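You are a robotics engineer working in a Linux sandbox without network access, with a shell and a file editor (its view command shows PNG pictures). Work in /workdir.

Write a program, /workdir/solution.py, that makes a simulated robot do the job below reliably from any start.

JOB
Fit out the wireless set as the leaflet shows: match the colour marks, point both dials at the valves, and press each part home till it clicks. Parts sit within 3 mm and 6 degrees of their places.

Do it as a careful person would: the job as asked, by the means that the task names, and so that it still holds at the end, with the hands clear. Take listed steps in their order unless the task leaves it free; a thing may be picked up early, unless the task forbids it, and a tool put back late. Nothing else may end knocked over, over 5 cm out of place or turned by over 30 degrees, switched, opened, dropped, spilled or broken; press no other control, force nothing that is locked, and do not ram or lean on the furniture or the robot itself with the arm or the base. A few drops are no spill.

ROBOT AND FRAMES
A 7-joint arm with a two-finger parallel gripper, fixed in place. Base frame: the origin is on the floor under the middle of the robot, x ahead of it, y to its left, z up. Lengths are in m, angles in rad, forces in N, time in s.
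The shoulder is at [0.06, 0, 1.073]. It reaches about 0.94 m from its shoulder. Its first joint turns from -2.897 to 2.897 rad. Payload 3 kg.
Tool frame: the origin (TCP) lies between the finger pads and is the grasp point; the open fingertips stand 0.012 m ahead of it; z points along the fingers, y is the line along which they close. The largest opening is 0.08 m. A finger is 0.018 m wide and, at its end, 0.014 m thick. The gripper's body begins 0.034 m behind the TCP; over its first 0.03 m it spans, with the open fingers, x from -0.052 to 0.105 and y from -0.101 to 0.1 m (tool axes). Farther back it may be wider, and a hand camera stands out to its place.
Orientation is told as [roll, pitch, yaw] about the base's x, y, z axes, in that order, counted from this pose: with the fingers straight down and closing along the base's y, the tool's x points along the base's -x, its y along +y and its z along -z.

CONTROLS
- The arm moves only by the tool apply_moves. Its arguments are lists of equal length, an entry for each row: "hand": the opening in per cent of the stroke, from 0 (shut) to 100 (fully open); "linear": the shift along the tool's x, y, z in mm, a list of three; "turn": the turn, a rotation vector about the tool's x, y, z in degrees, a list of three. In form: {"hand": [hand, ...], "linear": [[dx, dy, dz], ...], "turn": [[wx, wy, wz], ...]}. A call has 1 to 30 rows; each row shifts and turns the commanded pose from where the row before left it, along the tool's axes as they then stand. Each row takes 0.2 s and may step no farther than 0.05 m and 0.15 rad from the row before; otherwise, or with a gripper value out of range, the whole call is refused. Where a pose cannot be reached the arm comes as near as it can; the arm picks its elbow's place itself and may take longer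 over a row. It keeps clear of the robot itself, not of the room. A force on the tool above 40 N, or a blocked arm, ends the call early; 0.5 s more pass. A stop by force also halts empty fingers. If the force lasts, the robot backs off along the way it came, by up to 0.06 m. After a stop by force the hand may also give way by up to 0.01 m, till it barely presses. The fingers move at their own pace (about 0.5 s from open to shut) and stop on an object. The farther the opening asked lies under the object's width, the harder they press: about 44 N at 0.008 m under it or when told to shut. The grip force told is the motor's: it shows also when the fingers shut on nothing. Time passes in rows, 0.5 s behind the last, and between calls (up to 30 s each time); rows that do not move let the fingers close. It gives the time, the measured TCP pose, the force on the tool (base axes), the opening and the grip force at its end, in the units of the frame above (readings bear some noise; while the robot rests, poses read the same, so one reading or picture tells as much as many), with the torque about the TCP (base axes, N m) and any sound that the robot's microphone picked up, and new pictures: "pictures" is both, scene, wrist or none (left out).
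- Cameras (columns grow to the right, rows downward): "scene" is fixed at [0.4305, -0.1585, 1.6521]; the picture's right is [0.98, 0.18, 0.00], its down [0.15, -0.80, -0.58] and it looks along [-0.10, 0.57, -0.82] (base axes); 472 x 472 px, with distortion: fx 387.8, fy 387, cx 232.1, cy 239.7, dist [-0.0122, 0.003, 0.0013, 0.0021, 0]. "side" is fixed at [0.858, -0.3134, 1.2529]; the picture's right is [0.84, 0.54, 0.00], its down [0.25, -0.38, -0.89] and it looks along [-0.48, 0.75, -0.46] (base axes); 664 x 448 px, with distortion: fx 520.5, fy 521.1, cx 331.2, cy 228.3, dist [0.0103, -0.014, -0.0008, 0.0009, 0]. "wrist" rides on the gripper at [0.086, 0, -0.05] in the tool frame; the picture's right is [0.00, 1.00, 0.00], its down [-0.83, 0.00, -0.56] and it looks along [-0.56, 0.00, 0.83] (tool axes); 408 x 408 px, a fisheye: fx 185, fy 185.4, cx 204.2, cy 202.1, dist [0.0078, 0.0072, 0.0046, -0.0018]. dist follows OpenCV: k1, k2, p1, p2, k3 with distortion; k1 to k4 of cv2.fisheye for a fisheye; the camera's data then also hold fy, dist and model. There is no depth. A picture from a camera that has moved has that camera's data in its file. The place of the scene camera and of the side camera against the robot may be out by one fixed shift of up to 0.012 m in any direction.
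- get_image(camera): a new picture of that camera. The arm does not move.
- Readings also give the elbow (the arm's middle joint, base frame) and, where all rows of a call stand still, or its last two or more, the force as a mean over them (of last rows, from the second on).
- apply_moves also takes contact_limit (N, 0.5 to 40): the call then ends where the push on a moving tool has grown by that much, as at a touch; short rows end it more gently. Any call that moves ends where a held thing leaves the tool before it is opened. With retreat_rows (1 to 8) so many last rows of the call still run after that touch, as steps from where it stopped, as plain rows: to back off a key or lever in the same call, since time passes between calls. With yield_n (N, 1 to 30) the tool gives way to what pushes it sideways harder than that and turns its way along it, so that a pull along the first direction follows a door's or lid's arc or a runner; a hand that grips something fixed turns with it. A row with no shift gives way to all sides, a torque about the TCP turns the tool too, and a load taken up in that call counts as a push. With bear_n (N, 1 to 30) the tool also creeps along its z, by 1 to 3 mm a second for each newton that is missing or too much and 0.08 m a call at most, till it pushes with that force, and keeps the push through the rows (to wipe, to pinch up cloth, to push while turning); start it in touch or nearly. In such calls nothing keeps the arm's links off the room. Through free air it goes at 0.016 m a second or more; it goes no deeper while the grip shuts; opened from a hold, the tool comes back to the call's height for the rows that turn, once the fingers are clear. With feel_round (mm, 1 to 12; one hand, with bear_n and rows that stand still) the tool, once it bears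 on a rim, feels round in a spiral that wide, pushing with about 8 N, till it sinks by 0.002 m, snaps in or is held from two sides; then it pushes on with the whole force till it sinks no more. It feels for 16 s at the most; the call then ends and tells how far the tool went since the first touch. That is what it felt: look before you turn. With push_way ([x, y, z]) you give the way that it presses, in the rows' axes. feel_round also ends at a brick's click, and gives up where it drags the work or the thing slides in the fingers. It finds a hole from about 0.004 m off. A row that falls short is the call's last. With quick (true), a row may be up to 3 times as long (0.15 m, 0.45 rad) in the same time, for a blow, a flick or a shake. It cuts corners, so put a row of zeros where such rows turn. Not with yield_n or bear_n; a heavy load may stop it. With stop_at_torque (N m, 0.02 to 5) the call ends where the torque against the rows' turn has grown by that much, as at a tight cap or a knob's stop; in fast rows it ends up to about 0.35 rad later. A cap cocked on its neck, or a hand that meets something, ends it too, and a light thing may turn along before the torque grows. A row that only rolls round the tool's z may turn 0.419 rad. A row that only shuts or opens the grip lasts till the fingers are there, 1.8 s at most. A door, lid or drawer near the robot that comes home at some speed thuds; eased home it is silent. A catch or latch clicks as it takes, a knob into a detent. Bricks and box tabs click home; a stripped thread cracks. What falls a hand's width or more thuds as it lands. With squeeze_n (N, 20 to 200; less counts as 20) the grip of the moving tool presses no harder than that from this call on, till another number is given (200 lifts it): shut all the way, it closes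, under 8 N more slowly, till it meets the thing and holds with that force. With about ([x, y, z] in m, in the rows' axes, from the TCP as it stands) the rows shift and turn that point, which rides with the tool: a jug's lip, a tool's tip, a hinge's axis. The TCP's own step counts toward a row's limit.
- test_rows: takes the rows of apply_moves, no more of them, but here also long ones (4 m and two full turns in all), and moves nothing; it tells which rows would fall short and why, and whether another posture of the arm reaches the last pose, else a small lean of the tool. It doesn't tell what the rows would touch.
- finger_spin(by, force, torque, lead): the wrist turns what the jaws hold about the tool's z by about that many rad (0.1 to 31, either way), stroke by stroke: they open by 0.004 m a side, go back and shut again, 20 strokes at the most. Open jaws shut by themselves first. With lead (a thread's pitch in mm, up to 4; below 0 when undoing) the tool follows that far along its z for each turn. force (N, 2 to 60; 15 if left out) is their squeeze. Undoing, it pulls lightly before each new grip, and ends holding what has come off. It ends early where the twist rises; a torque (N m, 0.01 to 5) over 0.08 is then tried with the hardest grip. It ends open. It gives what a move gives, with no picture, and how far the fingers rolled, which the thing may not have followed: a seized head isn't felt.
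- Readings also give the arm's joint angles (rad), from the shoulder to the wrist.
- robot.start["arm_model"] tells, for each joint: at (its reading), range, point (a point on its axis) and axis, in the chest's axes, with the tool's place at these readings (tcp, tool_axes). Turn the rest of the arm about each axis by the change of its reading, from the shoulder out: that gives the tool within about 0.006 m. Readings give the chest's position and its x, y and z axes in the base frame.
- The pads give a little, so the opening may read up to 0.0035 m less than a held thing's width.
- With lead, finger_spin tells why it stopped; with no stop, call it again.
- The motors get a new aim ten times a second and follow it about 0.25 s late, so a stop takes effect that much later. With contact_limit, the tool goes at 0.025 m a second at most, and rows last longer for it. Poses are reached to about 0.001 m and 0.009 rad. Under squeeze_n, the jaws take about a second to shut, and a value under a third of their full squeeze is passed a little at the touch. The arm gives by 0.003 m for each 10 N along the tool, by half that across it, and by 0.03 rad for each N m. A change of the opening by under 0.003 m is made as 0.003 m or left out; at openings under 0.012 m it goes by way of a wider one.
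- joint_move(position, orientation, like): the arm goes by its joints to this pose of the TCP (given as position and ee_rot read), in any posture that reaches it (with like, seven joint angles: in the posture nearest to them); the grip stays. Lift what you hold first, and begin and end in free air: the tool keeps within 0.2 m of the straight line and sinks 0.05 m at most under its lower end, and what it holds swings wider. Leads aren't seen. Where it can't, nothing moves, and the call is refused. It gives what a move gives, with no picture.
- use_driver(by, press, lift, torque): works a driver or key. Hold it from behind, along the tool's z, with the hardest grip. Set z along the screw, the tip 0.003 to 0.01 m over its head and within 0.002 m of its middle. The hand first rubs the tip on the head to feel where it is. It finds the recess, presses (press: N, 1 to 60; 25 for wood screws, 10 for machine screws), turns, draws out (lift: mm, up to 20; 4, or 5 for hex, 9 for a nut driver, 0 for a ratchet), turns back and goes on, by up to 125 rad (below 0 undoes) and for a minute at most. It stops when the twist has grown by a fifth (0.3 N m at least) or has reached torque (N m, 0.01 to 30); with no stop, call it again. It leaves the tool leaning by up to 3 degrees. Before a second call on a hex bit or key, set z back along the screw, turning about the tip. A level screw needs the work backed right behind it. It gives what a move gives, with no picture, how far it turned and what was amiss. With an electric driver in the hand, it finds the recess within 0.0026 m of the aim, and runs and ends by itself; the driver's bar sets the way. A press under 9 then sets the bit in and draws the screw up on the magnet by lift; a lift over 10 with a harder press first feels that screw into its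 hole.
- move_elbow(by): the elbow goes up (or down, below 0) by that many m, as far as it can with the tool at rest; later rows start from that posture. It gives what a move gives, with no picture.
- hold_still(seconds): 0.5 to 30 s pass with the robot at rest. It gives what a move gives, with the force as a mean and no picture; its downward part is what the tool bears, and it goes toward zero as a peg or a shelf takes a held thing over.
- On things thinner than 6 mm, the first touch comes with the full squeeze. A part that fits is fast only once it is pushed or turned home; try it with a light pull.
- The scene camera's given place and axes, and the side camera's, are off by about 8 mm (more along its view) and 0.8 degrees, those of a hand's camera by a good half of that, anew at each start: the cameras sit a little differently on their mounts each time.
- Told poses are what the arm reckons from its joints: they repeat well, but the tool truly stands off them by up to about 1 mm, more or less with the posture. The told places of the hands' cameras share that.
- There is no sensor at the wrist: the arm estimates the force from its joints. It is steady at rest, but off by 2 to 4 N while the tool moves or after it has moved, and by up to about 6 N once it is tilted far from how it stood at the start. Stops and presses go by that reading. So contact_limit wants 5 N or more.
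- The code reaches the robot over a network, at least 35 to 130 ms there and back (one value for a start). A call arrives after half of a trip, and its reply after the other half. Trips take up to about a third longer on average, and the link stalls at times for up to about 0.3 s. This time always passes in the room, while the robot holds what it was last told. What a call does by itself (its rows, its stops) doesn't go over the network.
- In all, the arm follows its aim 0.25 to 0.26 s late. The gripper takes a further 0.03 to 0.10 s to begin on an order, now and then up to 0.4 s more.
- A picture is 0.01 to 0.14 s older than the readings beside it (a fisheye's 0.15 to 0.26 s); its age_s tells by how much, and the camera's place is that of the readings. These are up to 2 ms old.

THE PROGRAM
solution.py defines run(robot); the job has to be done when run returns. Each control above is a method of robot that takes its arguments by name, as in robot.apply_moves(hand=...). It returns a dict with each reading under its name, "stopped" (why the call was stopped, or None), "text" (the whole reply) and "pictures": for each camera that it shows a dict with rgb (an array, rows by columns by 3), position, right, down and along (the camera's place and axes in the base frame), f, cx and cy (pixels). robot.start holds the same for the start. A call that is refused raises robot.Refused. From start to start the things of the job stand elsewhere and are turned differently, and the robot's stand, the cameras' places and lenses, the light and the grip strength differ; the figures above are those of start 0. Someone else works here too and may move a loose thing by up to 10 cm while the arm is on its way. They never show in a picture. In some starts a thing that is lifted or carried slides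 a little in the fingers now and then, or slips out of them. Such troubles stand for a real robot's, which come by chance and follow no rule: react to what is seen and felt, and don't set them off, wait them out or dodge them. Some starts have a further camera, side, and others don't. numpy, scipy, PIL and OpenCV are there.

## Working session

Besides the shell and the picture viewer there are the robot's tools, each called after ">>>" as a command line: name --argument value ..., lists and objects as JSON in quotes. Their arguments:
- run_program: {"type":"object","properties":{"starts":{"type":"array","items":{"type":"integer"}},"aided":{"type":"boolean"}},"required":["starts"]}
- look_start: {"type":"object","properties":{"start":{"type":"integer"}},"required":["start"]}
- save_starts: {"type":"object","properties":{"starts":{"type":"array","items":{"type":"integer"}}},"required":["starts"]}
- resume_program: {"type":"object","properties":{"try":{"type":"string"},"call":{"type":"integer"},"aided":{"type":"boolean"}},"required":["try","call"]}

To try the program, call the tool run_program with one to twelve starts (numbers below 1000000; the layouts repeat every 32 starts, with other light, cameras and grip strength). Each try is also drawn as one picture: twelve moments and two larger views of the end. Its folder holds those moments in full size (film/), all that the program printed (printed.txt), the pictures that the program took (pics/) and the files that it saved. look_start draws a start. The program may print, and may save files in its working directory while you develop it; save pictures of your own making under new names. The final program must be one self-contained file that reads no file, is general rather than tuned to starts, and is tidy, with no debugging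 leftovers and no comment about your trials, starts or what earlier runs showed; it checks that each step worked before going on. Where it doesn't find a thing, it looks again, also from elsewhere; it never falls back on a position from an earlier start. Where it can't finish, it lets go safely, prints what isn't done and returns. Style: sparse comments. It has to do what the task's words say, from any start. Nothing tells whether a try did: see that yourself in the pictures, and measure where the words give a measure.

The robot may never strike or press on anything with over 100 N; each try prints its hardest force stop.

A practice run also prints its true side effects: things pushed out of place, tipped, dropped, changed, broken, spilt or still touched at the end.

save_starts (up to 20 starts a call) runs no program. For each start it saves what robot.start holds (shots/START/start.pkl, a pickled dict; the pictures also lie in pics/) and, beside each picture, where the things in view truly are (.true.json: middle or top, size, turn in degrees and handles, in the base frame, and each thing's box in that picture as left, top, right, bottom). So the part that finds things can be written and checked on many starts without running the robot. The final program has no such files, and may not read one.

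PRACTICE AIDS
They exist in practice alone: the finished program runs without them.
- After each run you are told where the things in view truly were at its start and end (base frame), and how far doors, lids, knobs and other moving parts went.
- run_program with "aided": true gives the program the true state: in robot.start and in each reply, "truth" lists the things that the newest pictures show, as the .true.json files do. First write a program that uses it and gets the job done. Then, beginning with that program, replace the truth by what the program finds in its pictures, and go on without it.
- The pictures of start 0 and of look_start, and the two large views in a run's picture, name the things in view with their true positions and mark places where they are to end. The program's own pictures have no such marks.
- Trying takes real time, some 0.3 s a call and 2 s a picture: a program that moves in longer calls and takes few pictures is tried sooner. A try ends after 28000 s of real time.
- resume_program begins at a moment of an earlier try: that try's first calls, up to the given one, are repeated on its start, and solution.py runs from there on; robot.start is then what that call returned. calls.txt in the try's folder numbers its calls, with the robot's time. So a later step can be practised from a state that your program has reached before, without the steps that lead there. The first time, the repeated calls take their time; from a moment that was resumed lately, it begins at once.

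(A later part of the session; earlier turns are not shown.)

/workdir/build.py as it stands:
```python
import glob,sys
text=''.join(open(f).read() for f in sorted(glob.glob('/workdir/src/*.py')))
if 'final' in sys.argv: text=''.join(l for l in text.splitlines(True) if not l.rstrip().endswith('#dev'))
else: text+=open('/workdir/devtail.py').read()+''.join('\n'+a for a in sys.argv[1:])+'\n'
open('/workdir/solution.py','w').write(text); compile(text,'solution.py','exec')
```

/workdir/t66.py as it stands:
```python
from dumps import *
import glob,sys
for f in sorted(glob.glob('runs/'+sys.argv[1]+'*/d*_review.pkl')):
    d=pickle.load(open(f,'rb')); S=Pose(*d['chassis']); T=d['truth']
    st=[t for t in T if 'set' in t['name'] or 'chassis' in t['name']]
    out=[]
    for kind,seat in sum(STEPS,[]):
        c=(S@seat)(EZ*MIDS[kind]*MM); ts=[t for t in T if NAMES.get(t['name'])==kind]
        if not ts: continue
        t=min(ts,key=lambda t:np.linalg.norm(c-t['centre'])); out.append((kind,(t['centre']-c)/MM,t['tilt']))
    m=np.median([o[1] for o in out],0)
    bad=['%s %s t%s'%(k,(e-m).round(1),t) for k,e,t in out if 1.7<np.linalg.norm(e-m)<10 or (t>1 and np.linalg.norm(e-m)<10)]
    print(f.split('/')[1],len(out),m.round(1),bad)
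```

>>> run_program --starts '[81,87,84,73,49,61,88,2,89,90,92,94]' --aided true

```text
start 81: the program ran to its end; ended at 1048 s after 656 calls; force stops 0; side effects: none; picture: runs/037_start81/film.png
truly, at the start (base frame, m): silver valve middle [0.533, 0.444, 0.791], turned -82.0 degrees; blue valve middle [0.744, 0.402, 0.758], turned 144.0 degrees; silver valve middle [0.609, 0.422, 0.791], turned -82.0 degrees; orange valve middle [0.778, 0.493, 0.758], turned 71.0 degrees; silver valve middle [0.542, 0.379, 0.791], turned -82.0 degrees; red coil middle [0.538, 0.082, 0.748], turned 48.0 degrees; yellow coil middle [0.749, -0.248, 0.748], turned 138.0 degrees; green coil middle [0.464, -0.141, 0.748], turned -30.0 degrees; crystal detector middle [0.456, -0.217, 0.748], turned 67.0 degrees; white link plug middle [0.506, -0.305, 0.748], turned -173.0 degrees; white link plug middle [0.405, 0.065, 0.748], turned 44.0 degrees; tuning dial middle [0.531, 0.269, 0.752], turned -83.0 degrees; tuning dial middle [0.482, 0.179, 0.752], turned 39.0 degrees; small cream knob middle [0.463, 0.109, 0.75], turned 35.0 degrees; small cream knob middle [0.426, 0.287, 0.75], turned 136.0 degrees; small cream knob middle [0.491, -0.067, 0.75], turned -133.0 degrees
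truly, at the end (base frame, m): silver valve middle [0.78, 0.13, 0.824], turned -20.0 degrees; blue valve middle [0.78, 0.192, 0.824], turned 165.0 degrees; silver valve middle [0.78, 0.006, 0.824], turned -78.0 degrees; orange valve middle [0.78, 0.069, 0.824], turned -126.0 degrees; silver valve middle [0.78, 0.254, 0.824], turned 97.0 degrees; red coil middle [0.714, 0.252, 0.815], turned 90.0 degrees; yellow coil middle [0.714, 0.198, 0.817], turned 90.0 degrees; green coil middle [0.714, 0.144, 0.819], turned 89.0 degrees; crystal detector middle [0.714, 0.092, 0.803], turned -91.0 degrees; white link plug middle [0.714, 0.002, 0.8], turned -90.0 degrees; white link plug middle [0.714, 0.046, 0.8], turned -90.0 degrees; tuning dial middle [0.642, 0.012, 0.794], turned -90.0 degrees; tuning dial middle [0.642, 0.248, 0.794], turned -90.0 degrees; small cream knob middle [0.642, 0.18, 0.793], turned 65.0 degrees; small cream knob middle [0.642, 0.08, 0.793], turned 115.0 degrees; small cream knob middle [0.642, 0.13, 0.793], turned -83.0 degrees
While fitting the detector: a part slipped out of the hand
All parts clicked home.

start 87: the program ran to its end; ended at 866 s after 627 calls; force stops 0; side effects: none; picture: runs/037_start87/film.png
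truly, at the start (base frame, m): silver valve middle [0.533, 0.424, 0.791], turned -82.0 degrees; blue valve middle [0.758, 0.292, 0.758], turned -107.0 degrees; silver valve middle [0.73, 0.424, 0.758], turned 98.0 degrees; orange valve middle [0.6, 0.466, 0.791], turned -82.0 degrees; silver valve middle [0.542, 0.358, 0.791], turned -82.0 degrees; red coil middle [0.79, -0.26, 0.748], turned 83.0 degrees; yellow coil middle [0.398, -0.033, 0.748], turned 45.0 degrees; green coil middle [0.766, -0.151, 0.748], turned 163.0 degrees; crystal detector middle [0.459, -0.182, 0.748], turned 21.0 degrees; white link plug middle [0.472, -0.274, 0.748], turned 7.0 degrees; white link plug middle [0.646, -0.325, 0.748], turned -155.0 degrees; tuning dial middle [0.544, 0.233, 0.752], turned -117.0 degrees; tuning dial middle [0.533, 0.121, 0.752], turned 22.0 degrees; small cream knob middle [0.406, 0.204, 0.75], turned -156.0 degrees; small cream knob middle [0.555, -0.038, 0.75], turned -155.0 degrees; small cream knob middle [0.511, 0.027, 0.75], turned -5.0 degrees
truly, at the end (base frame, m): silver valve middle [0.78, 0.08, 0.824], turned 95.0 degrees; blue valve middle [0.78, 0.142, 0.824], turned -148.0 degrees; silver valve middle [0.78, -0.044, 0.824], turned -78.0 degrees; orange valve middle [0.78, 0.018, 0.824], turned -113.0 degrees; silver valve middle [0.78, 0.204, 0.824], turned -29.0 degrees; red coil middle [0.714, 0.202, 0.815], turned 89.0 degrees; yellow coil middle [0.714, 0.148, 0.817], turned 90.0 degrees; green coil middle [0.714, 0.094, 0.819], turned 90.0 degrees; crystal detector middle [0.714, 0.042, 0.803], turned -90.0 degrees; white link plug middle [0.714, -0.004, 0.8], turned -90.0 degrees; white link plug middle [0.714, -0.048, 0.8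], turned -90.0 degrees; tuning dial middle [0.642, -0.038, 0.794], turned -89.0 degrees; tuning dial middle [0.642, 0.198, 0.794], turned -90.0 degrees; small cream knob middle [0.642, 0.03, 0.793], turned -143.0 degrees; small cream knob middle [0.642, 0.08, 0.793], turned -110.0 degrees; small cream knob middle [0.642, 0.13, 0.793], turned -1.0 degrees
All parts clicked home.

start 84: the program ran to its end; ended at 853 s after 543 calls; force stops 0; side effects: none; picture: runs/037_start84/film.png
truly, at the start (base frame, m): silver valve middle [0.456, 0.375, 0.758], turned 161.0 degrees; blue valve middle [0.624, 0.204, 0.791], turned -90.0 degrees; silver valve middle [0.624, 0.27, 0.791], turned -90.0 degrees; orange valve middle [0.774, 0.353, 0.758], turned 154.0 degrees; silver valve middle [0.466, 0.31, 0.758], turned 107.0 degrees; red coil middle [0.448, -0.227, 0.748], turned -84.0 degrees; yellow coil middle [0.483, -0.132, 0.748], turned 140.0 degrees; green coil middle [0.475, -0.446, 0.748], turned 126.0 degrees; crystal detector middle [0.434, -0.03, 0.748], turned 134.0 degrees; white link plug middle [0.776, -0.31, 0.748], turned 93.0 degrees; white link plug middle [0.815, -0.386, 0.748], turned -109.0 degrees; tuning dial middle [0.464, 0.043, 0.752], turned 44.0 degrees; tuning dial middle [0.553, 0.003, 0.752], turned -177.0 degrees; small cream knob middle [0.546, 0.135, 0.75], turned 28.0 degrees; small cream knob middle [0.373, -0.189, 0.75], turned -15.0 degrees; small cream knob middle [0.558, -0.084, 0.75], turned 34.0 degrees
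truly, at the end (base frame, m): silver valve middle [0.78, -0.02, 0.824], turned 176.0 degrees; blue valve middle [0.78, 0.042, 0.824], turned 120.0 degrees; silver valve middle [0.78, 0.104, 0.824], turned 163.0 degrees; orange valve middle [0.78, -0.082, 0.824], turned -105.0 degrees; silver valve middle [0.78, -0.143, 0.824], turned 110.0 degrees; red coil middle [0.714, 0.102, 0.815], turned 89.0 degrees; yellow coil middle [0.714, 0.048, 0.817], turned 89.0 degrees; green coil middle [0.714, -0.006, 0.819], turned 89.0 degrees; crystal detector middle [0.714, -0.058, 0.803], turned -91.0 degrees; white link plug middle [0.714, -0.148, 0.8], turned -90.0 degrees; white link plug middle [0.714, -0.104, 0.8], turned -90.0 degrees; tuning dial middle [0.642, 0.098, 0.794], turned -90.0 degrees; tuning dial middle [0.642, -0.138, 0.794], turned -91.0 degrees; small cream knob middle [0.642, -0.07, 0.793], turned -37.0 degrees; small cream knob middle [0.642, 0.03, 0.793], turned 15.0 degrees; small cream knob middle [0.642, -0.02, 0.793], turned -1.0 degrees
All parts clicked home.

start 73: the program ran to its end; ended at 1089 s after 681 calls; force stops 0; side effects: none; picture: runs/037_start73/film.png
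truly, at the start (base frame, m): silver valve middle [0.552, 0.453, 0.791], turned -90.0 degrees; blue valve middle [0.822, 0.432, 0.758], turned 24.0 degrees; silver valve middle [0.624, 0.42, 0.791], turned -90.0 degrees; orange valve middle [0.699, 0.492, 0.758], turned -34.0 degrees; silver valve middle [0.552, 0.387, 0.791], turned -90.0 degrees; red coil middle [0.451, -0.203, 0.748], turned 15.0 degrees; yellow coil middle [0.796, -0.103, 0.748], turned -86.0 degrees; green coil middle [0.408, -0.091, 0.748], turned -43.0 degrees; crystal detector middle [0.501, -0.124, 0.748], turned -10.0 degrees; white link plug middle [0.643, -0.266, 0.748], turned -100.0 degrees; white link plug middle [0.709, -0.163, 0.748], turned 93.0 degrees; tuning dial middle [0.408, 0.289, 0.752], turned 94.0 degrees; tuning dial middle [0.522, 0.273, 0.752], turned 12.0 degrees; small cream knob middle [0.46, 0.148, 0.75], turned 161.0 degrees; small cream knob middle [0.434, -0.269, 0.75], turned 78.0 degrees; small cream knob middle [0.528, 0.159, 0.75], turned -142.0 degrees
truly, at the end (base frame, m): silver valve middle [0.782, 0.129, 0.824], turned -36.0 degrees; blue valve middle [0.781, 0.193, 0.824], turned -82.0 degrees; silver valve middle [0.78, 0.006, 0.824], turned -106.0 degrees; orange valve middle [0.78, 0.068, 0.824], turned -140.0 degrees; silver valve middle [0.78, 0.254, 0.824], turned -151.0 degrees; red coil middle [0.714, 0.252, 0.815], turned 90.0 degrees; yellow coil middle [0.714, 0.198, 0.817], turned 90.0 degrees; green coil middle [0.714, 0.144, 0.819], turned 90.0 degrees; crystal detector middle [0.714, 0.092, 0.803], turned -91.0 degrees; white link plug middle [0.714, 0.046, 0.8], turned -91.0 degrees; white link plug middle [0.714, 0.002,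 0.8], turned -88.0 degrees; tuning dial middle [0.642, 0.012, 0.794], turned -90.0 degrees; tuning dial middle [0.642, 0.248, 0.794], turned -90.0 degrees; small cream knob middle [0.642, 0.18, 0.793], turned -177.0 degrees; small cream knob middle [0.642, 0.13, 0.793], turned -161.0 degrees; small cream knob middle [0.642, 0.08, 0.793], turned -151.0 degrees
All parts clicked home.

start 49: the program ran to its end; ended at 978 s after 651 calls; force stops 0; side effects: none; picture: runs/037_start49/film.png
truly, at the start (base frame, m): silver valve middle [0.533, 0.444, 0.791], turned -82.0 degrees; blue valve middle [0.744, 0.402, 0.758], turned 144.0 degrees; silver valve middle [0.609, 0.422, 0.791], turned -82.0 degrees; orange valve middle [0.778, 0.493, 0.758], turned 71.0 degrees; silver valve middle [0.542, 0.379, 0.791], turned -82.0 degrees; red coil middle [0.538, 0.082, 0.748], turned 48.0 degrees; yellow coil middle [0.749, -0.248, 0.748], turned 138.0 degrees; green coil middle [0.464, -0.141, 0.748], turned -30.0 degrees; crystal detector middle [0.456, -0.217, 0.748], turned 67.0 degrees; white link plug middle [0.506, -0.305, 0.748], turned -173.0 degrees; white link plug middle [0.405, 0.065, 0.748], turned 44.0 degrees; tuning dial middle [0.531, 0.269, 0.752], turned -83.0 degrees; tuning dial middle [0.482, 0.179, 0.752], turned 39.0 degrees; small cream knob middle [0.463, 0.109, 0.75], turned 35.0 degrees; small cream knob middle [0.426, 0.287, 0.75], turned 136.0 degrees; small cream knob middle [0.491, -0.067, 0.75], turned -133.0 degrees
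truly, at the end (base frame, m): silver valve middle [0.78, 0.254, 0.824], turned 92.0 degrees; blue valve middle [0.78, 0.192, 0.824], turned 118.0 degrees; silver valve middle [0.78, 0.006, 0.824], turned -111.0 degrees; orange valve middle [0.78, 0.068, 0.824], turned 161.0 degrees; silver valve middle [0.78, 0.13, 0.824], turned 124.0 degrees; red coil middle [0.714, 0.252, 0.815], turned 90.0 degrees; yellow coil middle [0.714, 0.198, 0.817], turned 90.0 degrees; green coil middle [0.714, 0.144, 0.819], turned 90.0 degrees; crystal detector middle [0.714, 0.092, 0.803], turned -92.0 degrees; white link plug middle [0.714, 0.002, 0.8], turned -90.0 degrees; white link plug middle [0.714, 0.046, 0.8], turned -90.0 degrees; tuning dial middle [0.642, 0.012, 0.794], turned -92.0 degrees; tuning dial middle [0.642, 0.248, 0.794], turned -89.0 degrees; small cream knob middle [0.642, 0.18, 0.793], turned 67.0 degrees; small cream knob middle [0.642, 0.08, 0.793], turned 125.0 degrees; small cream knob middle [0.642, 0.13, 0.793], turned -86.0 degrees
All parts clicked home.

start 61: the program ran to its end; ended at 1072 s after 690 calls; force stops 0; side effects: none; picture: runs/037_start61/film.png
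truly, at the start (base frame, m): silver valve middle [0.518, 0.352, 0.791], turned -82.0 degrees; blue valve middle [0.603, 0.265, 0.791], turned -82.0 degrees; silver valve middle [0.594, 0.33, 0.791], turned -82.0 degrees; orange valve middle [0.837, 0.317, 0.758], turned -71.0 degrees; silver valve middle [0.449, 0.296, 0.758], turned 141.0 degrees; red coil middle [0.612, -0.373, 0.748], turned -17.0 degrees; yellow coil middle [0.376, -0.252, 0.748], turned -137.0 degrees; green coil middle [0.749, -0.233, 0.748], turned 64.0 degrees; crystal detector middle [0.424, -0.1, 0.748], turned 89.0 degrees; white link plug middle [0.47, -0.244, 0.748], turned 22.0 degrees; white link plug middle [0.434, -0.382, 0.748], turned -100.0 degrees; tuning dial middle [0.547, 0.102, 0.752], turned -76.0 degrees; tuning dial middle [0.466, 0.122, 0.752], turned -82.0 degrees; small cream knob middle [0.539, 0.003, 0.75], turned 7.0 degrees; small cream knob middle [0.536, -0.055, 0.75], turned -37.0 degrees; small cream knob middle [0.74, -0.351, 0.75], turned -12.0 degrees
truly, at the end (base frame, m): silver valve middle [0.78, 0.029, 0.824], turned 53.0 degrees; blue valve middle [0.781, 0.09, 0.824], turned 32.0 degrees; silver valve middle [0.78, -0.094, 0.824], turned -25.0 degrees; orange valve middle [0.78, -0.032, 0.824], turned -164.0 degrees; silver valve middle [0.78, 0.153, 0.824], turned 119.0 degrees; red coil middle [0.714, 0.152, 0.815], turned -88.0 degrees; yellow coil middle [0.714, 0.098, 0.817], turned 90.0 degrees; green coil middle [0.714, 0.044, 0.819], turned 90.0 degrees; crystal detector middle [0.714, -0.008, 0.803], turned -90.0 degrees; white link plug middle [0.714, -0.098, 0.8], turned -90.0 degrees; white link plug middle [0.714, -0.054, 0.8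], turned -90.0 degrees; tuning dial middle [0.642, -0.088, 0.794], turned -89.0 degrees; tuning dial middle [0.642, 0.148, 0.794], turned -90.0 degrees; small cream knob middle [0.642, -0.02, 0.793], turned -41.0 degrees; small cream knob middle [0.642, 0.03, 0.793], turned 46.0 degrees; small cream knob middle [0.642, 0.08, 0.793], turned -143.0 degrees
While fitting the red coil: a part slipped out of the hand
All parts clicked home.

start 88: the program ran to its end; ended at 1116 s after 722 calls; force stops 0; side effects: none; picture: runs/037_start88/film.png
truly, at the start (base frame, m): silver valve middle [0.116, 0.584, 0.758], turned -3.0 degrees; blue valve middle [0.368, 0.585, 0.791], turned -45.0 degrees; silver valve middle [0.321, 0.632, 0.791], turned -45.0 degrees; orange valve middle [0.402, 0.806, 0.758], turned 151.0 degrees; silver valve middle [0.151, 0.524, 0.758], turned 156.0 degrees; red coil middle [0.486, 0.131, 0.748], turned -152.0 degrees; yellow coil middle [0.799, 0.14, 0.748], turned -161.0 degrees; green coil middle [0.681, 0.087, 0.748], turned 68.0 degrees; crystal detector middle [0.868, 0.313, 0.748], turned -144.0 degrees; white link plug middle [0.641, 0.281, 0.751], turned -45.0 degrees; white link plug middle [0.795, 0.363, 0.748], turned -178.0 degrees; tuning dial middle [0.257, 0.401, 0.752], turned 105.0 degrees; tuning dial middle [0.36, 0.424, 0.752], turned 164.0 degrees; small cream knob middle [0.465, 0.316, 0.75], turned 124.0 degrees; small cream knob middle [0.566, 0.165, 0.75], turned -29.0 degrees; small cream knob middle [0.53, 0.326, 0.75], turned -121.0 degrees
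truly, at the end (base frame, m): silver valve middle [0.636, 0.537, 0.824], turned -103.0 degrees; blue valve middle [0.593, 0.581, 0.824], turned 173.0 degrees; silver valve middle [0.549, 0.625, 0.824], turned -155.0 degrees; orange valve middle [0.68, 0.494, 0.824], turned -63.0 degrees; silver valve middle [0.724, 0.45, 0.824], turned -121.0 degrees; red coil middle [0.504, 0.577, 0.815], turned 135.0 degrees; yellow coil middle [0.542, 0.539, 0.817], turned 135.0 degrees; green coil middle [0.58, 0.501, 0.819], turned 135.0 degrees; crystal detector middle [0.617, 0.464, 0.803], turned -45.0 degrees; white link plug middle [0.68, 0.4, 0.8], turned -45.0 degrees; white link plug middle [0.649, 0.431, 0.8], turned -44.0 degrees; tuning dial middle [0.456, 0.523, 0.794], turned -44.0 degrees; tuning dial middle [0.622, 0.356, 0.794], turned -47.0 degrees; small cream knob middle [0.539, 0.44, 0.793], turned 80.0 degrees; small cream knob middle [0.574, 0.404, 0.793], turned 23.0 degrees; small cream knob middle [0.504, 0.475, 0.793], turned -74.0 degrees
All parts clicked home.

start 2: the program ran to its end; ended at 1105 s after 732 calls; force stops 0; side effects: none; picture: runs/037_start2/film.png
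truly, at the start (base frame, m): silver valve middle [0.553, 0.177, 0.758], turned 180.0 degrees; blue valve middle [0.831, 0.229, 0.758], turned 69.0 degrees; silver valve middle [0.744, 0.28, 0.791], turned -95.0 degrees; orange valve middle [0.749, 0.346, 0.791], turned -95.0 degrees; silver valve middle [0.656, 0.178, 0.765], turned -126.0 degrees; red coil middle [0.654, -0.164, 0.748], turned -149.0 degrees; yellow coil middle [0.832, -0.23, 0.748], turned -80.0 degrees; green coil middle [0.859, -0.32, 0.748], turned 77.0 degrees; crystal detector middle [0.488, -0.405, 0.748], turned -118.0 degrees; white link plug middle [0.786, -0.377, 0.748], turned -6.0 degrees; white link plug middle [0.598, -0.451, 0.748], turned -139.0 degrees; tuning dial middle [0.645, 0.031, 0.752], turned 73.0 degrees; tuning dial middle [0.517, -0.086, 0.752], turned 170.0 degrees; small cream knob middle [0.572, -0.018, 0.75], turned -153.0 degrees; small cream knob middle [0.51, -0.215, 0.75], turned 94.0 degrees; small cream knob middle [0.63, -0.052, 0.75], turned -173.0 degrees
truly, at the end (base frame, m): silver valve middle [0.88, -0.02, 0.824], turned 172.0 degrees; blue valve middle [0.88, 0.042, 0.824], turned -124.0 degrees; silver valve middle [0.88, -0.144, 0.824], turned 140.0 degrees; orange valve middle [0.88, -0.082, 0.824], turned -155.0 degrees; silver valve middle [0.88, 0.104, 0.824], turned 136.0 degrees; red coil middle [0.814, 0.102, 0.815], turned -90.0 degrees; yellow coil middle [0.814, 0.048, 0.817], turned -90.0 degrees; green coil middle [0.814, -0.006, 0.819], turned -90.0 degrees; crystal detector middle [0.814, -0.058, 0.803], turned -91.0 degrees; white link plug middle [0.814, -0.104, 0.8], turned 90.0 degrees; white link plug middle [0.814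, -0.148, 0.8], turned 90.0 degrees; tuning dial middle [0.742, 0.098, 0.794], turned -90.0 degrees; tuning dial middle [0.742, -0.138, 0.794], turned -90.0 degrees; small cream knob middle [0.742, 0.03, 0.793], turned -148.0 degrees; small cream knob middle [0.742, -0.07, 0.793], turned 80.0 degrees; small cream knob middle [0.742, -0.02, 0.793], turned -148.0 degrees
While fitting the link: a part slipped out of the hand
All parts clicked home.

start 89: the program ran to its end; ended at 1084 s after 694 calls; force stops 0; side effects: none; picture: runs/037_start89/film.png
truly, at the start (base frame, m): silver valve middle [0.303, 0.536, 0.791], turned -48.0 degrees; blue valve middle [0.423, 0.51, 0.791], turned -48.0 degrees; silver valve middle [0.46, 0.564, 0.758], turned -119.0 degrees; orange valve middle [0.436, 0.704, 0.758], turned 74.0 degrees; silver valve middle [0.347, 0.487, 0.791], turned -48.0 degrees; red coil middle [0.596, 0.134, 0.748], turned 30.0 degrees; yellow coil middle [0.665, 0.08, 0.748], turned 42.0 degrees; green coil middle [0.931, 0.17, 0.748], turned 73.0 degrees; crystal detector middle [0.527, 0.196, 0.748], turned 104.0 degrees; white link plug middle [0.556, 0.299, 0.748], turned -85.0 degrees; white link plug middle [0.864, 0.333, 0.748], turned 131.0 degrees; tuning dial middle [0.409, 0.388, 0.752], turned -47.0 degrees; tuning dial middle [0.475, 0.264, 0.752], turned 163.0 degrees; small cream knob middle [0.617, 0.209, 0.75], turned -147.0 degrees; small cream knob middle [0.346, 0.263, 0.75], turned 110.0 degrees; small cream knob middle [0.728, -0.059, 0.75], turned -145.0 degrees
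truly, at the end (base frame, m): silver valve middle [0.707, 0.467, 0.824], turned 101.0 degrees; blue valve middle [0.664, 0.511, 0.824], turned 119.0 degrees; silver valve middle [0.62, 0.555, 0.824], turned 178.0 degrees; orange valve middle [0.751, 0.423, 0.824], turned -71.0 degrees; silver valve middle [0.795, 0.379, 0.824], turned -179.0 degrees; red coil middle [0.574, 0.506, 0.815], turned 135.0 degrees; yellow coil middle [0.612, 0.468, 0.817], turned -45.0 degrees; green coil middle [0.65, 0.43, 0.819], turned 135.0 degrees; crystal detector middle [0.687, 0.393, 0.803], turned 135.0 degrees; white link plug middle [0.751, 0.33, 0.8], turned 135.0 degrees; white link plug middle [0.72, 0.361, 0.8], turned 135.0 degrees; tuning dial middle [0.693, 0.286, 0.794], turned -45.0 degrees; tuning dial middle [0.526, 0.453, 0.794], turned -45.0 degrees; small cream knob middle [0.609, 0.369, 0.793], turned 110.0 degrees; small cream knob middle [0.574, 0.404, 0.793], turned 69.0 degrees; small cream knob middle [0.645, 0.334, 0.793], turned -90.0 degrees
All parts clicked home.

start 90: the program ran to its end; ended at 840 s after 577 calls; force stops 0; side effects: none; picture: runs/037_start90/film.png
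truly, at the start (base frame, m): silver valve middle [0.168, 0.58, 0.758], turned -35.0 degrees; blue valve middle [0.361, 0.716, 0.791], turned -54.0 degrees; silver valve middle [0.322, 0.77, 0.791], turned -54.0 degrees; orange valve middle [0.284, 0.823, 0.791], turned -54.0 degrees; silver valve middle [0.283, 0.701, 0.791], turned -54.0 degrees; red coil middle [0.804, 0.461, 0.748], turned -74.0 degrees; yellow coil middle [0.711, 0.121, 0.748], turned 98.0 degrees; green coil middle [0.466, 0.316, 0.748], turned 115.0 degrees; crystal detector middle [0.351, 0.472, 0.748], turned 20.0 degrees; white link plug middle [0.536, 0.166, 0.748], turned 133.0 degrees; white link plug middle [0.51, 0.246, 0.748], turned -30.0 degrees; tuning dial middle [0.341, 0.574, 0.752], turned -45.0 degrees; tuning dial middle [0.396, 0.516, 0.752], turned -40.0 degrees; small cream knob middle [0.544, 0.355, 0.75], turned 54.0 degrees; small cream knob middle [0.251, 0.595, 0.75], turned -126.0 degrees; small cream knob middle [0.731, 0.403, 0.75], turned 159.0 degrees
truly, at the end (base frame, m): silver valve middle [0.689, 0.556, 0.824], turned -87.0 degrees; blue valve middle [0.557, 0.687, 0.824], turned -98.0 degrees; silver valve middle [0.601, 0.644, 0.824], turned -90.0 degrees; orange valve middle [0.645, 0.6, 0.824], turned -70.0 degrees; silver valve middle [0.514, 0.732, 0.824], turned -22.0 degrees; red coil middle [0.468, 0.683, 0.815], turned -45.0 degrees; yellow coil middle [0.506, 0.645, 0.817], turned -45.0 degrees; green coil middle [0.545, 0.607, 0.819], turned -45.0 degrees; crystal detector middle [0.581, 0.57, 0.803], turned -45.0 degrees; white link plug middle [0.614, 0.537, 0.8], turned -45.0 degrees; white link plug middle [0.645, 0.506, 0.8],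 turned -45.0 degrees; tuning dial middle [0.42, 0.629, 0.794], turned -45.0 degrees; tuning dial middle [0.587, 0.462, 0.794], turned -44.0 degrees; small cream knob middle [0.504, 0.546, 0.793], turned 109.0 degrees; small cream knob middle [0.468, 0.581, 0.793], turned -176.0 degrees; small cream knob middle [0.539, 0.51, 0.793], turned -61.0 degrees
All parts clicked home.

start 92: the program ran to its end; ended at 1304 s after 812 calls; force stops 0; side effects: none; picture: runs/037_start92/film.png
truly, at the start (base frame, m): silver valve middle [0.146, 0.552, 0.758], turned -70.0 degrees; blue valve middle [0.312, 0.835, 0.758], turned -145.0 degrees; silver valve middle [0.257, 0.776, 0.791], turned -46.0 degrees; orange valve middle [0.211, 0.823, 0.791], turned -46.0 degrees; silver valve middle [0.228, 0.702, 0.791], turned -46.0 degrees; red coil middle [0.732, 0.546, 0.748], turned -139.0 degrees; yellow coil middle [0.514, 0.18, 0.748], turned -125.0 degrees; green coil middle [0.558, 0.271, 0.748], turned 170.0 degrees; crystal detector middle [0.724, 0.276, 0.748], turned 163.0 degrees; white link plug middle [0.639, 0.195, 0.748], turned 51.0 degrees; white link plug middle [0.781, 0.349, 0.748], turned -122.0 degrees; tuning dial middle [0.3, 0.624, 0.752], turned -45.0 degrees; tuning dial middle [0.29, 0.445, 0.752], turned -52.0 degrees; small cream knob middle [0.491, 0.392, 0.75], turned -57.0 degrees; small cream knob middle [0.369, 0.51, 0.75], turned 84.0 degrees; small cream knob middle [0.456, 0.457, 0.75], turned 103.0 degrees
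truly, at the end (base frame, m): silver valve middle [0.654, 0.591, 0.824], turned -90.0 degrees; blue valve middle [0.522, 0.723, 0.824], turned -110.0 degrees; silver valve middle [0.566, 0.679, 0.824], turned -74.0 degrees; orange valve middle [0.61, 0.635, 0.824], turned -19.0 degrees; silver valve middle [0.479, 0.767, 0.824], turned -8.0 degrees; red coil middle [0.433, 0.718, 0.815], turned -46.0 degrees; yellow coil middle [0.471, 0.68, 0.817], turned -45.0 degrees; green coil middle [0.509, 0.642, 0.819], turned 135.0 degrees; crystal detector middle [0.546, 0.605, 0.803], turned -45.0 degrees; white link plug middle [0.61, 0.542, 0.8], turned -45.0 degrees; white link plug middle [0.578, 0.573, 0.8], turned -45.0 degrees; tuning dial middle [0.552, 0.498, 0.794], turned -45.0 degrees; tuning dial middle [0.385, 0.665, 0.794], turned -45.0 degrees; small cream knob middle [0.503, 0.546, 0.793], turned 89.0 degrees; small cream knob middle [0.433, 0.617, 0.793], turned -149.0 degrees; small cream knob middle [0.468, 0.581, 0.793], turned 137.0 degrees
While fitting the green coil: the held thing left the tool; the commanded pose is now the measured one
While fitting the green coil: a part slipped out of the hand
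All parts clicked home.

start 94: the program ran to its end; ended at 1154 s after 735 calls; force stops 0; side effects: none; picture: runs/037_start94/film.png
truly, at the start (base frame, m): silver valve middle [0.124, 0.627, 0.758], turned -95.0 degrees; blue valve middle [0.391, 0.732, 0.758], turned 24.0 degrees; silver valve middle [0.286, 0.738, 0.791], turned -45.0 degrees; orange valve middle [0.156, 0.795, 0.758], turned 123.0 degrees; silver valve middle [0.235, 0.61, 0.758], turned -126.0 degrees; red coil middle [0.482, 0.458, 0.748], turned 137.0 degrees; yellow coil middle [0.528, 0.414, 0.748], turned -88.0 degrees; green coil middle [0.722, 0.202, 0.748], turned -174.0 degrees; crystal detector middle [0.436, 0.234, 0.748], turned -50.0 degrees; white link plug middle [0.827, 0.405, 0.748], turned -93.0 degrees; white link plug middle [0.478, 0.363, 0.748], turned -68.0 degrees; tuning dial middle [0.299, 0.518, 0.752], turned 57.0 degrees; tuning dial middle [0.338, 0.383, 0.752], turned -66.0 degrees; small cream knob middle [0.372, 0.285, 0.75], turned -18.0 degrees; small cream knob middle [0.362, 0.477, 0.75], turned 1.0 degrees; small cream knob middle [0.413, 0.497, 0.75], turned -119.0 degrees
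truly, at the end (base frame, m): silver valve middle [0.601, 0.644, 0.824], turned -126.0 degrees; blue valve middle [0.557, 0.688, 0.824], turned 9.0 degrees; silver valve middle [0.514, 0.732, 0.824], turned 18.0 degrees; orange valve middle [0.645, 0.6, 0.824], turned -11.0 degrees; silver valve middle [0.689, 0.557, 0.824], turned -117.0 degrees; red coil middle [0.468, 0.683, 0.815], turned -45.0 degrees; yellow coil middle [0.506, 0.645, 0.817], turned -45.0 degrees; green coil middle [0.544, 0.607, 0.819], turned -45.0 degrees; crystal detector middle [0.581, 0.57, 0.803], turned -45.0 degrees; white link plug middle [0.645, 0.506, 0.8], turned -45.0 degrees; white link plug middle [0.614, 0.537, 0.8], turned -45.0 degrees; tuning dial middle [0.42, 0.629, 0.794], turned -45.0 degrees; tuning dial middle [0.587, 0.462, 0.794], turned -45.0 degrees; small cream knob middle [0.539, 0.511, 0.793], turned 64.0 degrees; small cream knob middle [0.468, 0.581, 0.793], turned -119.0 degrees; small cream knob middle [0.503, 0.546, 0.793], turned 142.0 degrees
All parts clicked home.
```

```bash
cd /workdir; python3 t66.py 037; python3 t68.py 3 037; grep -h -E "align (silver|blue|orange)" runs/037*/log.txt | awk -F'tilt ' '{print $NF}' | sort | uniq -c | tr '\n' ';'; grep -h -c "felt" runs/037*/log.txt | tr '\n' ' '
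```

```text
037_start2 16 [ 0.5 -0.6  0.9] []
037_start49 16 [-0.4 -0.6 -0.5] []
037_start61 16 [-0.1  1.2 -0.3] ['blue [ 0.8 -2.   0.2] t4', 'silver [-0.2 -1.   0.1] t2']
037_start73 16 [-0.7 -0.3 -0.9] ['blue [0.8 1.  0.1] t2', 'silver [ 1.8 -1.   0.1] t3']
037_start81 16 [-0.1  0.2 -0.9] []
037_start84 16 [-0.3  0.3 -0.5] []
037_start87 16 [0.2 1.5 0.4] []
037_start88 16 [-0.1  0.3  0.1] []
037_start89 16 [-1.1  0.8 -0.7] ['blue [0.5 0.1 0.2] t2']
037_start90 16 [-0.   0.4  0.4] []
037_start92 16 [-0.   0.6 -0.5] []
037_start94 16 [-0.5  0.4 -0.5] []
[42 10  6  0  2  0  0  0  0] [34 21  3  1  1]

final 2.1 t4 [ 0.8 -2.   0.2] bg [-0.1  1.2 -0.3] 037_start61
 598 2278 PLAN fit blue [-235. -105. 64.] -> [-62. 71.] c0.0 (az114 ln30 cam+30) (az-135 ln30 cam+30)
 603 2292 recheck blue 0.81 0.81 moved [0.1 0.8 0. ] 0.15 ERR [1.3 -0.7 0.1] tilt 0/0
 608 2300 gripped 38.3 40.0 [0.7 -0.3 -0.5] [1.3 -1.5 0.7]
 613 2318 align blue 0.78 d [-0.2 0.4 -0.1] [-0.1 -0.2 -0. ] set 0.67 [-0.2 -0. -0.1] model ERR [-1.6 0. -0.8] tilt 0/2 fit ERR [-1.8 -0.2 -0.8] tilt 0/2
 616 2334 press 10.11 [-2.9 -1.9 6. ] [-0.3 0.3 3.3] 
 617 2338 press 8.41 [0.9 0.1 3.8] [0.1 0.7 3.9] 
 618 2342 press 7.81 [0. -0.3 7.7] [-0. 0.5 6.5] 
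 619 2344 press 7.41 [-0.9 -0.6 10.2] [-0. 0.5 7.6] 
 619 2344 try 3.91 [-0.9 -0.6 10.2]
 619 2344 over [-1.7 -1.3 3.9]
 620 2348 press 7.01 [-5.1 -2.7 12.5] [-0.3 -0.6 7.6] [-0.3 -1.1]
 621 2352 >> None ['heard: snap'] [-4.9 -5.1 12.8] w 38.3
 621 2352 press 3.01 [-4.9 -5.1 12.8] [0.3 -1.8 8.6] [0.6 -1.2]

final 2.0 t3 [ 1.8 -1.   0.1] bg [-0.7 -0.3 -0.9] 037_start73
 553 2143 PLAN fit silver [-324. -158. 65.] -> [-0. 71.] c0.0 (az171 ln30 cam+30) (az-135 ln30 cam+30)
 558 2156 recheck silver 0.81 0.81 moved [-0.2 -0.2 -0. ] 0.1 ERR [0.3 1.2 0.8] tilt 0/0
 563 2167 gripped 38.0 40.0 [-0.3 -0.1 0.6] [-1.2 0.1 1.3]
 568 2182 align silver 0.75 d [-0.9 0.3 -1. ] [-0.2 -0.4 -0.1] set 0.68 [-0.4 0.5 -0.1] model ERR [-0.8 2.2 1. ] tilt 0/1 fit ERR [-1.6 2.8 1.3] tilt 1/1
 571 2199 press 8.91 [-0.7 0.7 4.6] [-0.3 0.4 3.5] 
 572 2202 press 8.41 [-3. -0.8 8.5] [-0.1 0.5 6. ] 
 573 2205 press 8.11 [-2.4 0.1 10.5] [0.6 0.7 7.2] 
 573 2205 try 4.61 [-2.4 0.1 10.5]
 573 2205 over [-0.2 0.5 4.6]
 574 2208 press 6.61 [-3.5 -0.9 16.1] [1. 0.5 10.7] [0.5 -0.1]
 575 2211 >> None ['heard: snap'] [-3.6 -1.6 17.3] w 38.0
 575 2211 press 3.51 [-3.6 -1.6 17.3] [1.4 0.6 12.6] [0.4 0.1]

final 1.3 t2 [0.8 1.  0.1] bg [-0.7 -0.3 -0.9] 037_start73
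 615 2346 PLAN fit blue [-320. -332. 19.] -> [-62. 71.] c2.1 (az117 ln54 cam+54) (az-45 ln30 cam-30)
 620 2357 recheck blue 0.76 0.76 moved [-0.1 0. -0. ] 0.01 ERR [0.9 1.3 0.7] tilt 84/84
 623 2363 gripped 38.2 40.0 [-0. -0.2 0. ] [1.5 0.3 -0.6]
 628 2384 align blue 0.89 d [-1.5 0.9 -0.5] [-0.7 -1.3 0.6] set 0.65 [-0.2 0.7 0.2] model ERR [0.4 0.3 0.8] tilt 0/0 fit ERR [0.3 0.6 2. ] tilt 1/0
 631 2403 press 9.77 [-1. 0.4 4. ] [0.5 0.9 3.4] 
 632 2407 press 9.17 [-1.2 0.9 8.9] [0.4 0.8 6. ] 
 633 2411 press 8.77 [-2.1 0.6 10.8] [0.5 0.9 7.1] 
 633 2411 try 5.27 [-2.1 0.6 10.8]
 633 2411 over [0.2 1.2 5.3]
 634 2415 >> None ['heard: snap'] [-0.9 1.6 11.4] w 38.2
 634 2415 press 4.67 [-0.9 1.6 11.4] [1. 1.6 8. ] [0.5 0.7]
     22 0/0;     13 0/1;      2 0/2;      6 1/0;      6 1/1;      2 1/2;      1 2/0;      1 2/1;      1 3/0;      1 3/1;      1 3/2;      1 3/4;      2 4/4;      1 5/5;2 1 2 3 1 1 1 1 2 1 0 0 
```

```bash
cd /workdir; sed -n 1,110p src/g_plan.py; sed -n 276,340p src/g_plan.py; cat t62.py | head -30
```

```text
# ---------------------------------------------------------------- the hand and its grasps

def hull_points(shape, step):
    """Points over the boxes of a shape, their edges and corners included."""
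    points = []
    for centre, half, _ in shape.boxes:
        ticks = [np.linspace(-1, 1, int(2 * h / (step * MM)) + 2) for h in half]
        grid = np.stack(np.meshgrid(*ticks), -1).reshape(-1, 3)
        points.append(centre + half * grid[np.abs(grid).max(1) == 1])
    return np.vstack(points)


def body_points():
    body = palm_shape().box("black", (-41.5, 0, -64), (23, 33, 38))
    body.box("white", (0, -55, -131), (70, 66, 38))
    camera = Pose(np.array([92.7, 0, -67.5]) * MM, rot(EY * -34 * DEG))
    stalk = np.linspace((30, 0, -95), (88, 0, -70), 10)[:, None] + 6 * AROUND
    wrist = round_shape("white", [(45, -230), (45, -112)])
    return np.vstack([hull_points(body, 11), stalk.reshape(-1, 3) * MM, wrist.skin(14)[0],
                      camera(hull_points(Shape().box("black", (0, 0, 0), (25, 25, 25)), 7))])


BODY, FINGERS = body_points(), hull_points(finger_shape(0.002), 6)


def finger_points(opening):
    return FINGERS + np.sign(FINGERS) * EY * (np.asarray(opening)[..., None, None] / 2 - MM)


class Grasps(namedtuple("Grasps", "tool width cost")):
    """Tool poses in a part's frame, with the part's width there and what each costs."""

    def best(self, cost, count):
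        order = np.argsort(cost)[:count]
        order = order[np.isfinite(cost[order])]
        return Grasps(self.tool[order], self.width[order], cost[order])


@lru_cache(None)
def fitting_grasps(kind):
    """Ways to hold a kind while it is pushed in; its symmetries give the others."""
    ways = []

    def add(x, z, width, cost, tilt, yaw=0, roll=0):
        tool = Pose(np.array([x, 0, z]) * MM, lean(yaw, tilt)).turned(rot(EX * roll * DEG), np.zeros(3))
        ways.append((tool.shifted(KINDS[kind].middle * (kind in COILS)), width * MM,
                     cost + abs(tilt) / 60 + abs(roll) / 20))

    def tip(tilt):
        return 12 * np.cos(tilt * DEG) + 9 * abs(np.sin(tilt * DEG))

    if kind == "knob":
        for tilt in range(-70, 71, 10):
            add(0, max(6 + tip(tilt), 11), 22, 0, tilt)
    elif kind == "dial":
        for yaw, tilt in product(range(0, 360, 15), range(-60, 61, 15)):
            add(0, 8.5 + tip(tilt), 32, 0, tilt, yaw)
    elif kind in VALVES:
        for tilt, back in product(range(-65, 66, 5), (2.5, 6)):
            add(back * np.sin(tilt * DEG), 60 + back * np.cos(tilt * DEG), 40, back / 12, tilt)
    else:
        width = 2 * COILS[kind] if kind in COILS else 34
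        heights = (4, 7) if kind in COILS else (17, 21) if kind == "link" else (20, 24)
        rolls = (0, -12, 12, -24, 24) if kind in COILS else (0,)
        tilts = (0, 15, 30, 35, 38, 41, 45, 50, 55, 60, 68)
        for z, tilt, side, roll in product(heights, tilts, (-1, 1), rolls):
            x = np.interp(tilt, (0, 35, 60, 90), (0, 8.5, 8.5, 6))
            drop = np.interp(tilt, (45, 90), (0, 4))
            add(side * x, z - drop, width, (z > heights[0]) * 0.3, side * tilt, roll=roll)
    tools, widths, costs = zip(*ways)
    return Grasps(stack(tools), np.array(widths), np.array(costs))


def table_rests(kind):
    """The poses in which a kind rests on the table, with its centre over the origin."""
    for rest in KINDS[kind].rests[kind in PLUGS:2 if kind in VALVES else 3]:
        height = rest.height - rest.R[2] @ KINDS[kind].middle if rest.height else 0
        yield Pose(np.r_[-rest.R[:2] @ centre_of(kind), height], rest.R)


def usable(kind, grasps, rest, count):
    """The best of the grasps with which the hand clears the table at a rest."""
    tools = (rest @ symmetries(kind))[:, None] @ grasps.tool
    level = (np.abs(tools.R[..., 2, 1]) < 0.1) & (tools.R[..., 2, 2] < -0.3)
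    low = np.where(level, (tools.R[..., 2, :] @ BODY.T).min(2) + tools.p[..., 2], 0).max(0)
    return grasps.best(np.where(low > 2 * MM, grasps.cost, np.inf), count)


@lru_cache(None)
def centre_of(kind):
    points, _, _, areas = SHAPES[kind].skin(2.5)
    return EZ * np.average(points[:, 2], weights=areas)


def pinches(kind, pose):
    """Any firm ways to lift a part as it lies."""
    points, normals, _, _ = SHAPES[kind].skin(2.5)
    centre, side = centre_of(kind), pose.R[:, 1 if abs(pose.R[2, 1]) < 0.7 else 0]
    yaw, tilt, roll = combinations(range(0, 180, 15), (-40, -30, -20, -10, 0, 10, 20, 30, 40),
                                   (0, -8, 8, -16, 16, -24, 24))
    along, back = combinations((0, -7, 7) + (-16, 16, -30, 30) * (kind in VALVES), (3, 7, 11, 15)) * MM
    axes = pose.R.T @ lean(yaw + np.arctan2(side[1], side[0]) / DEG + 90, tilt, roll)
    ways = []
    for R, cost in zip(axes, np.abs(tilt) / 60 + np.abs(roll) / 12):
        local, facing = (points - centre) @ R, normals @ R[:, 1]
        x, z = np.abs(local[:, 0] - along[:, None]), local[:, 2] + back[:, None]
        pad, swept = (x < 7 * MM) & (z > -6 * MM) & (z < 10 * MM), (x < 13 * MM) & (z < 14 * MM)
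        spots, skew, span = [], 0.0, 0.0
Move = namedtuple("Move", "cost width start opening end release goal seated")
NO_MOVE = Move(np.inf, *[None] * 7)


def cheapest(moves):
    return min([NO_MOVE, *moves], key=lambda move: move.cost)


def plan_fitting(room, kind, pose, seat, placings):
    """From where a part lies to its seat, in one grasp."""
    starts, ends = pose @ symmetries(kind), seat @ symmetries(kind)
    picks, openings = room.holds(placings, starts)
    total = picks + placings.cost
    if not np.isfinite(total).any():
        return NO_MOVE
    i, way = np.unravel_index(total.argmin(), total.shape)
    tool = placings.tool[way]
    places, releases = room.costs(ends @ tool, placings.width[way], SEAT_GAPS)
    j = places.argmin()
    return Move(total[i, way], placings.width[way], starts[i] @ tool, openings[i, way],
                ends[j] @ tool, releases[j], ends[j], True)


def varied(room, grasps, pose, count):
    """A few cheap grasps of a part at a pose that differ from each other."""
    cost = grasps.cost + room.holds(grasps, pose[None])[0][0]
    chosen, ranking = np.full(len(cost), np.inf), cost.copy()
    for _ in range(count):
        i = ranking.argmin()
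        chosen[i], ranking[i] = cost[i], np.inf
        ranking += alike(grasps.tool, grasps.tool[i], 26)
    return grasps.best(chosen, count)


def plan_staging(room, kind, pose, lifts, placings=None):
    """From where a part lies to an open spot, so that it can be fitted from there."""
    moves = []
    for spot, rest in product(list(room.open_spots(3)), table_rests(kind)) if len(lifts.cost) else ():
        goals = Pose(spot, room.terrain.frame.R) @ spins(24) @ rest
        costs, releases = room.holds(lifts, goals.shifted(EZ * MM))
        costs += lifts.cost + angle(rest.R[2], pose.R[2]) + (kind in VALVES and rest.R[2, 2] > 0.5)
        some = np.flatnonzero(np.isfinite(costs.min(1)))
        if placings and len(some):
            then = usable(kind, placings, rest, 12)
            twins = goals[some, None] @ symmetries(kind)
            again = room.costs(twins[:, :, None] @ then.tool, then.width)[0]
            costs[some] += (again + then.cost).min((1, 2), initial=np.inf)[:, None]
        i, way = np.unravel_index(costs.argmin(), costs.shape)
        start, end = pose @ lifts.tool[way], goals[i] @ lifts.tool[way]
        opening = room.costs(start[None], lifts.width[way])[1][0]
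        moves.append(Move(costs[i, way], lifts.width[way], start, opening, end, releases[i, way],
                          goals[i], False))
    return cheapest(moves)


def plan_tumble(room, kind, pose, lifts):
    """From where a part lies to an open spot, tipped so that it falls towards a way to rest."""
    R = lean(*combinations(range(0, 360, 30), range(-40, 61, 10), (0, -20, 20, -30, 30)))
    rests = np.array([rest.R[2] for rest in table_rests(kind)]) @ symmetries(kind).R
    moves = []
    for spot, (tool, width, cost) in product(list(room.open_spots(2)), zip(*lifts)):
        goals = Pose(R=R) @ tool.inv()
        up = spot - goals(SHAPES[kind].skin(3)[0])[..., 2].min(1)[:, None] * EZ
        askew = np.arccos(np.clip((goals.R[:, 2] @ rests.reshape(-1, 3).T).max(1), -1, 1))
        costs, releases = room.costs(Pose(up, R), width)
from dumps import *
import glob,sys
K=Kinematics(pickle.load(open('shots/61/start.pkl','rb'))); new=Terrain.floor
def old(self): return np.maximum(np.where(self.height > 5 * MM, self.height, 0), self.boards * self.BOARD)
ds=sorted(glob.glob('runs/02[4568]_start*'))
for d in ds[int(sys.argv[1])::2]:
    f=sorted(glob.glob(d+'/d*_survey.pkl'))[0]; o=undump(f); B=Bench(K,o.chassis); B.terrain=o.terrain; B.fitted=sum(STEPS[:4],[])
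    for p in o.loose:
        x,y,z=o.chassis.inv()(p.middle)/MM
        if p.kind in VALVES and x<-310 and y>-40 or x>380 and y>0:
            out=[]
            for fl in (old,new):
                Terrain.floor=fl; B.loose=[p]; B.fitted=sum(STEPS[:4 if p.kind in VALVES else 2],[]); seat=[s for k,s in sum(STEPS,[]) if k==p.kind][0]; m,_=B.plan(p.kind,seat)
                out.append('%s %.1f'%('fit' if m.seated else 'stage' if m.width else 'drag',m.cost))
            print(d[5:],p.kind,round(x),round(y),round(z),out,flush=True)
```

```bash
cd /workdir && ls && wc -l src/*.py && python3 build.py final && wc -l solution.py && grep -n "dev_\|note(\|#dev\|truth" solution.py | head; python3 -m pyflakes solution.py 2>&1 | head
```

```text
__pycache__
ba.py
both.sh
build.py
cal4.npy
cam0.py
dev.py
devtail.py
dialdumps.pkl
dials.pkl
dialset.pkl
dumps.py
e1.py
e2.py
e3.py
e4.py
e5.py
ed.py
fitset.py
hand.pkl
lg.sh
mont.py
mount4.pkl
o65.txt
pics
rs_insert.py
rs_insert2.py
rs_insert3.py
runs
sets.pkl
shots
solution.py
src
src_024
st.py
start0
sv.py
t1.py
t10.py
t11.py
t12.py
t13.py
t14.py
t15.py
t16.py
t2.py
t20.py
t21.py
t22.py
t3.py
t30.py
t31.py
t32.py
t33.py
t34.py
t35.py
t36.py
t4.py
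t40.py
t41.py
t42.py
t43.py
t44.py
t45.py
t46.py
t47.py
t48.py
t49.py
t5.py
t50.py
t51.py
t52.py
t53.py
t54.py
t55.py
t56.py
t57.py
t58.py
t59.py
t6.py
t60.py
t61.py
t62.py
t63.py
t64.py
t65.py
t66.py
t67.py
t68.py
t69.py
t7.py
t70.py
t71.py
t72.py
t73.py
t74.py
t8.py
t9.py
tr.py
v
valves.pkl
vang.pkl
vf.pkl
vt.pkl
xa.py
xb.py
xf.py
xl.py
   104 src/a_base.py
   150 src/b_shape.py
   157 src/c_model.py
   245 src/d_view.py
   395 src/e_find.py
   194 src/f_arm.py
   399 src/g_plan.py
    98 src/h_bench.py
   508 src/i_job.py
  2250 total
2224 solution.py
python3.13: No module named pyflakes
```

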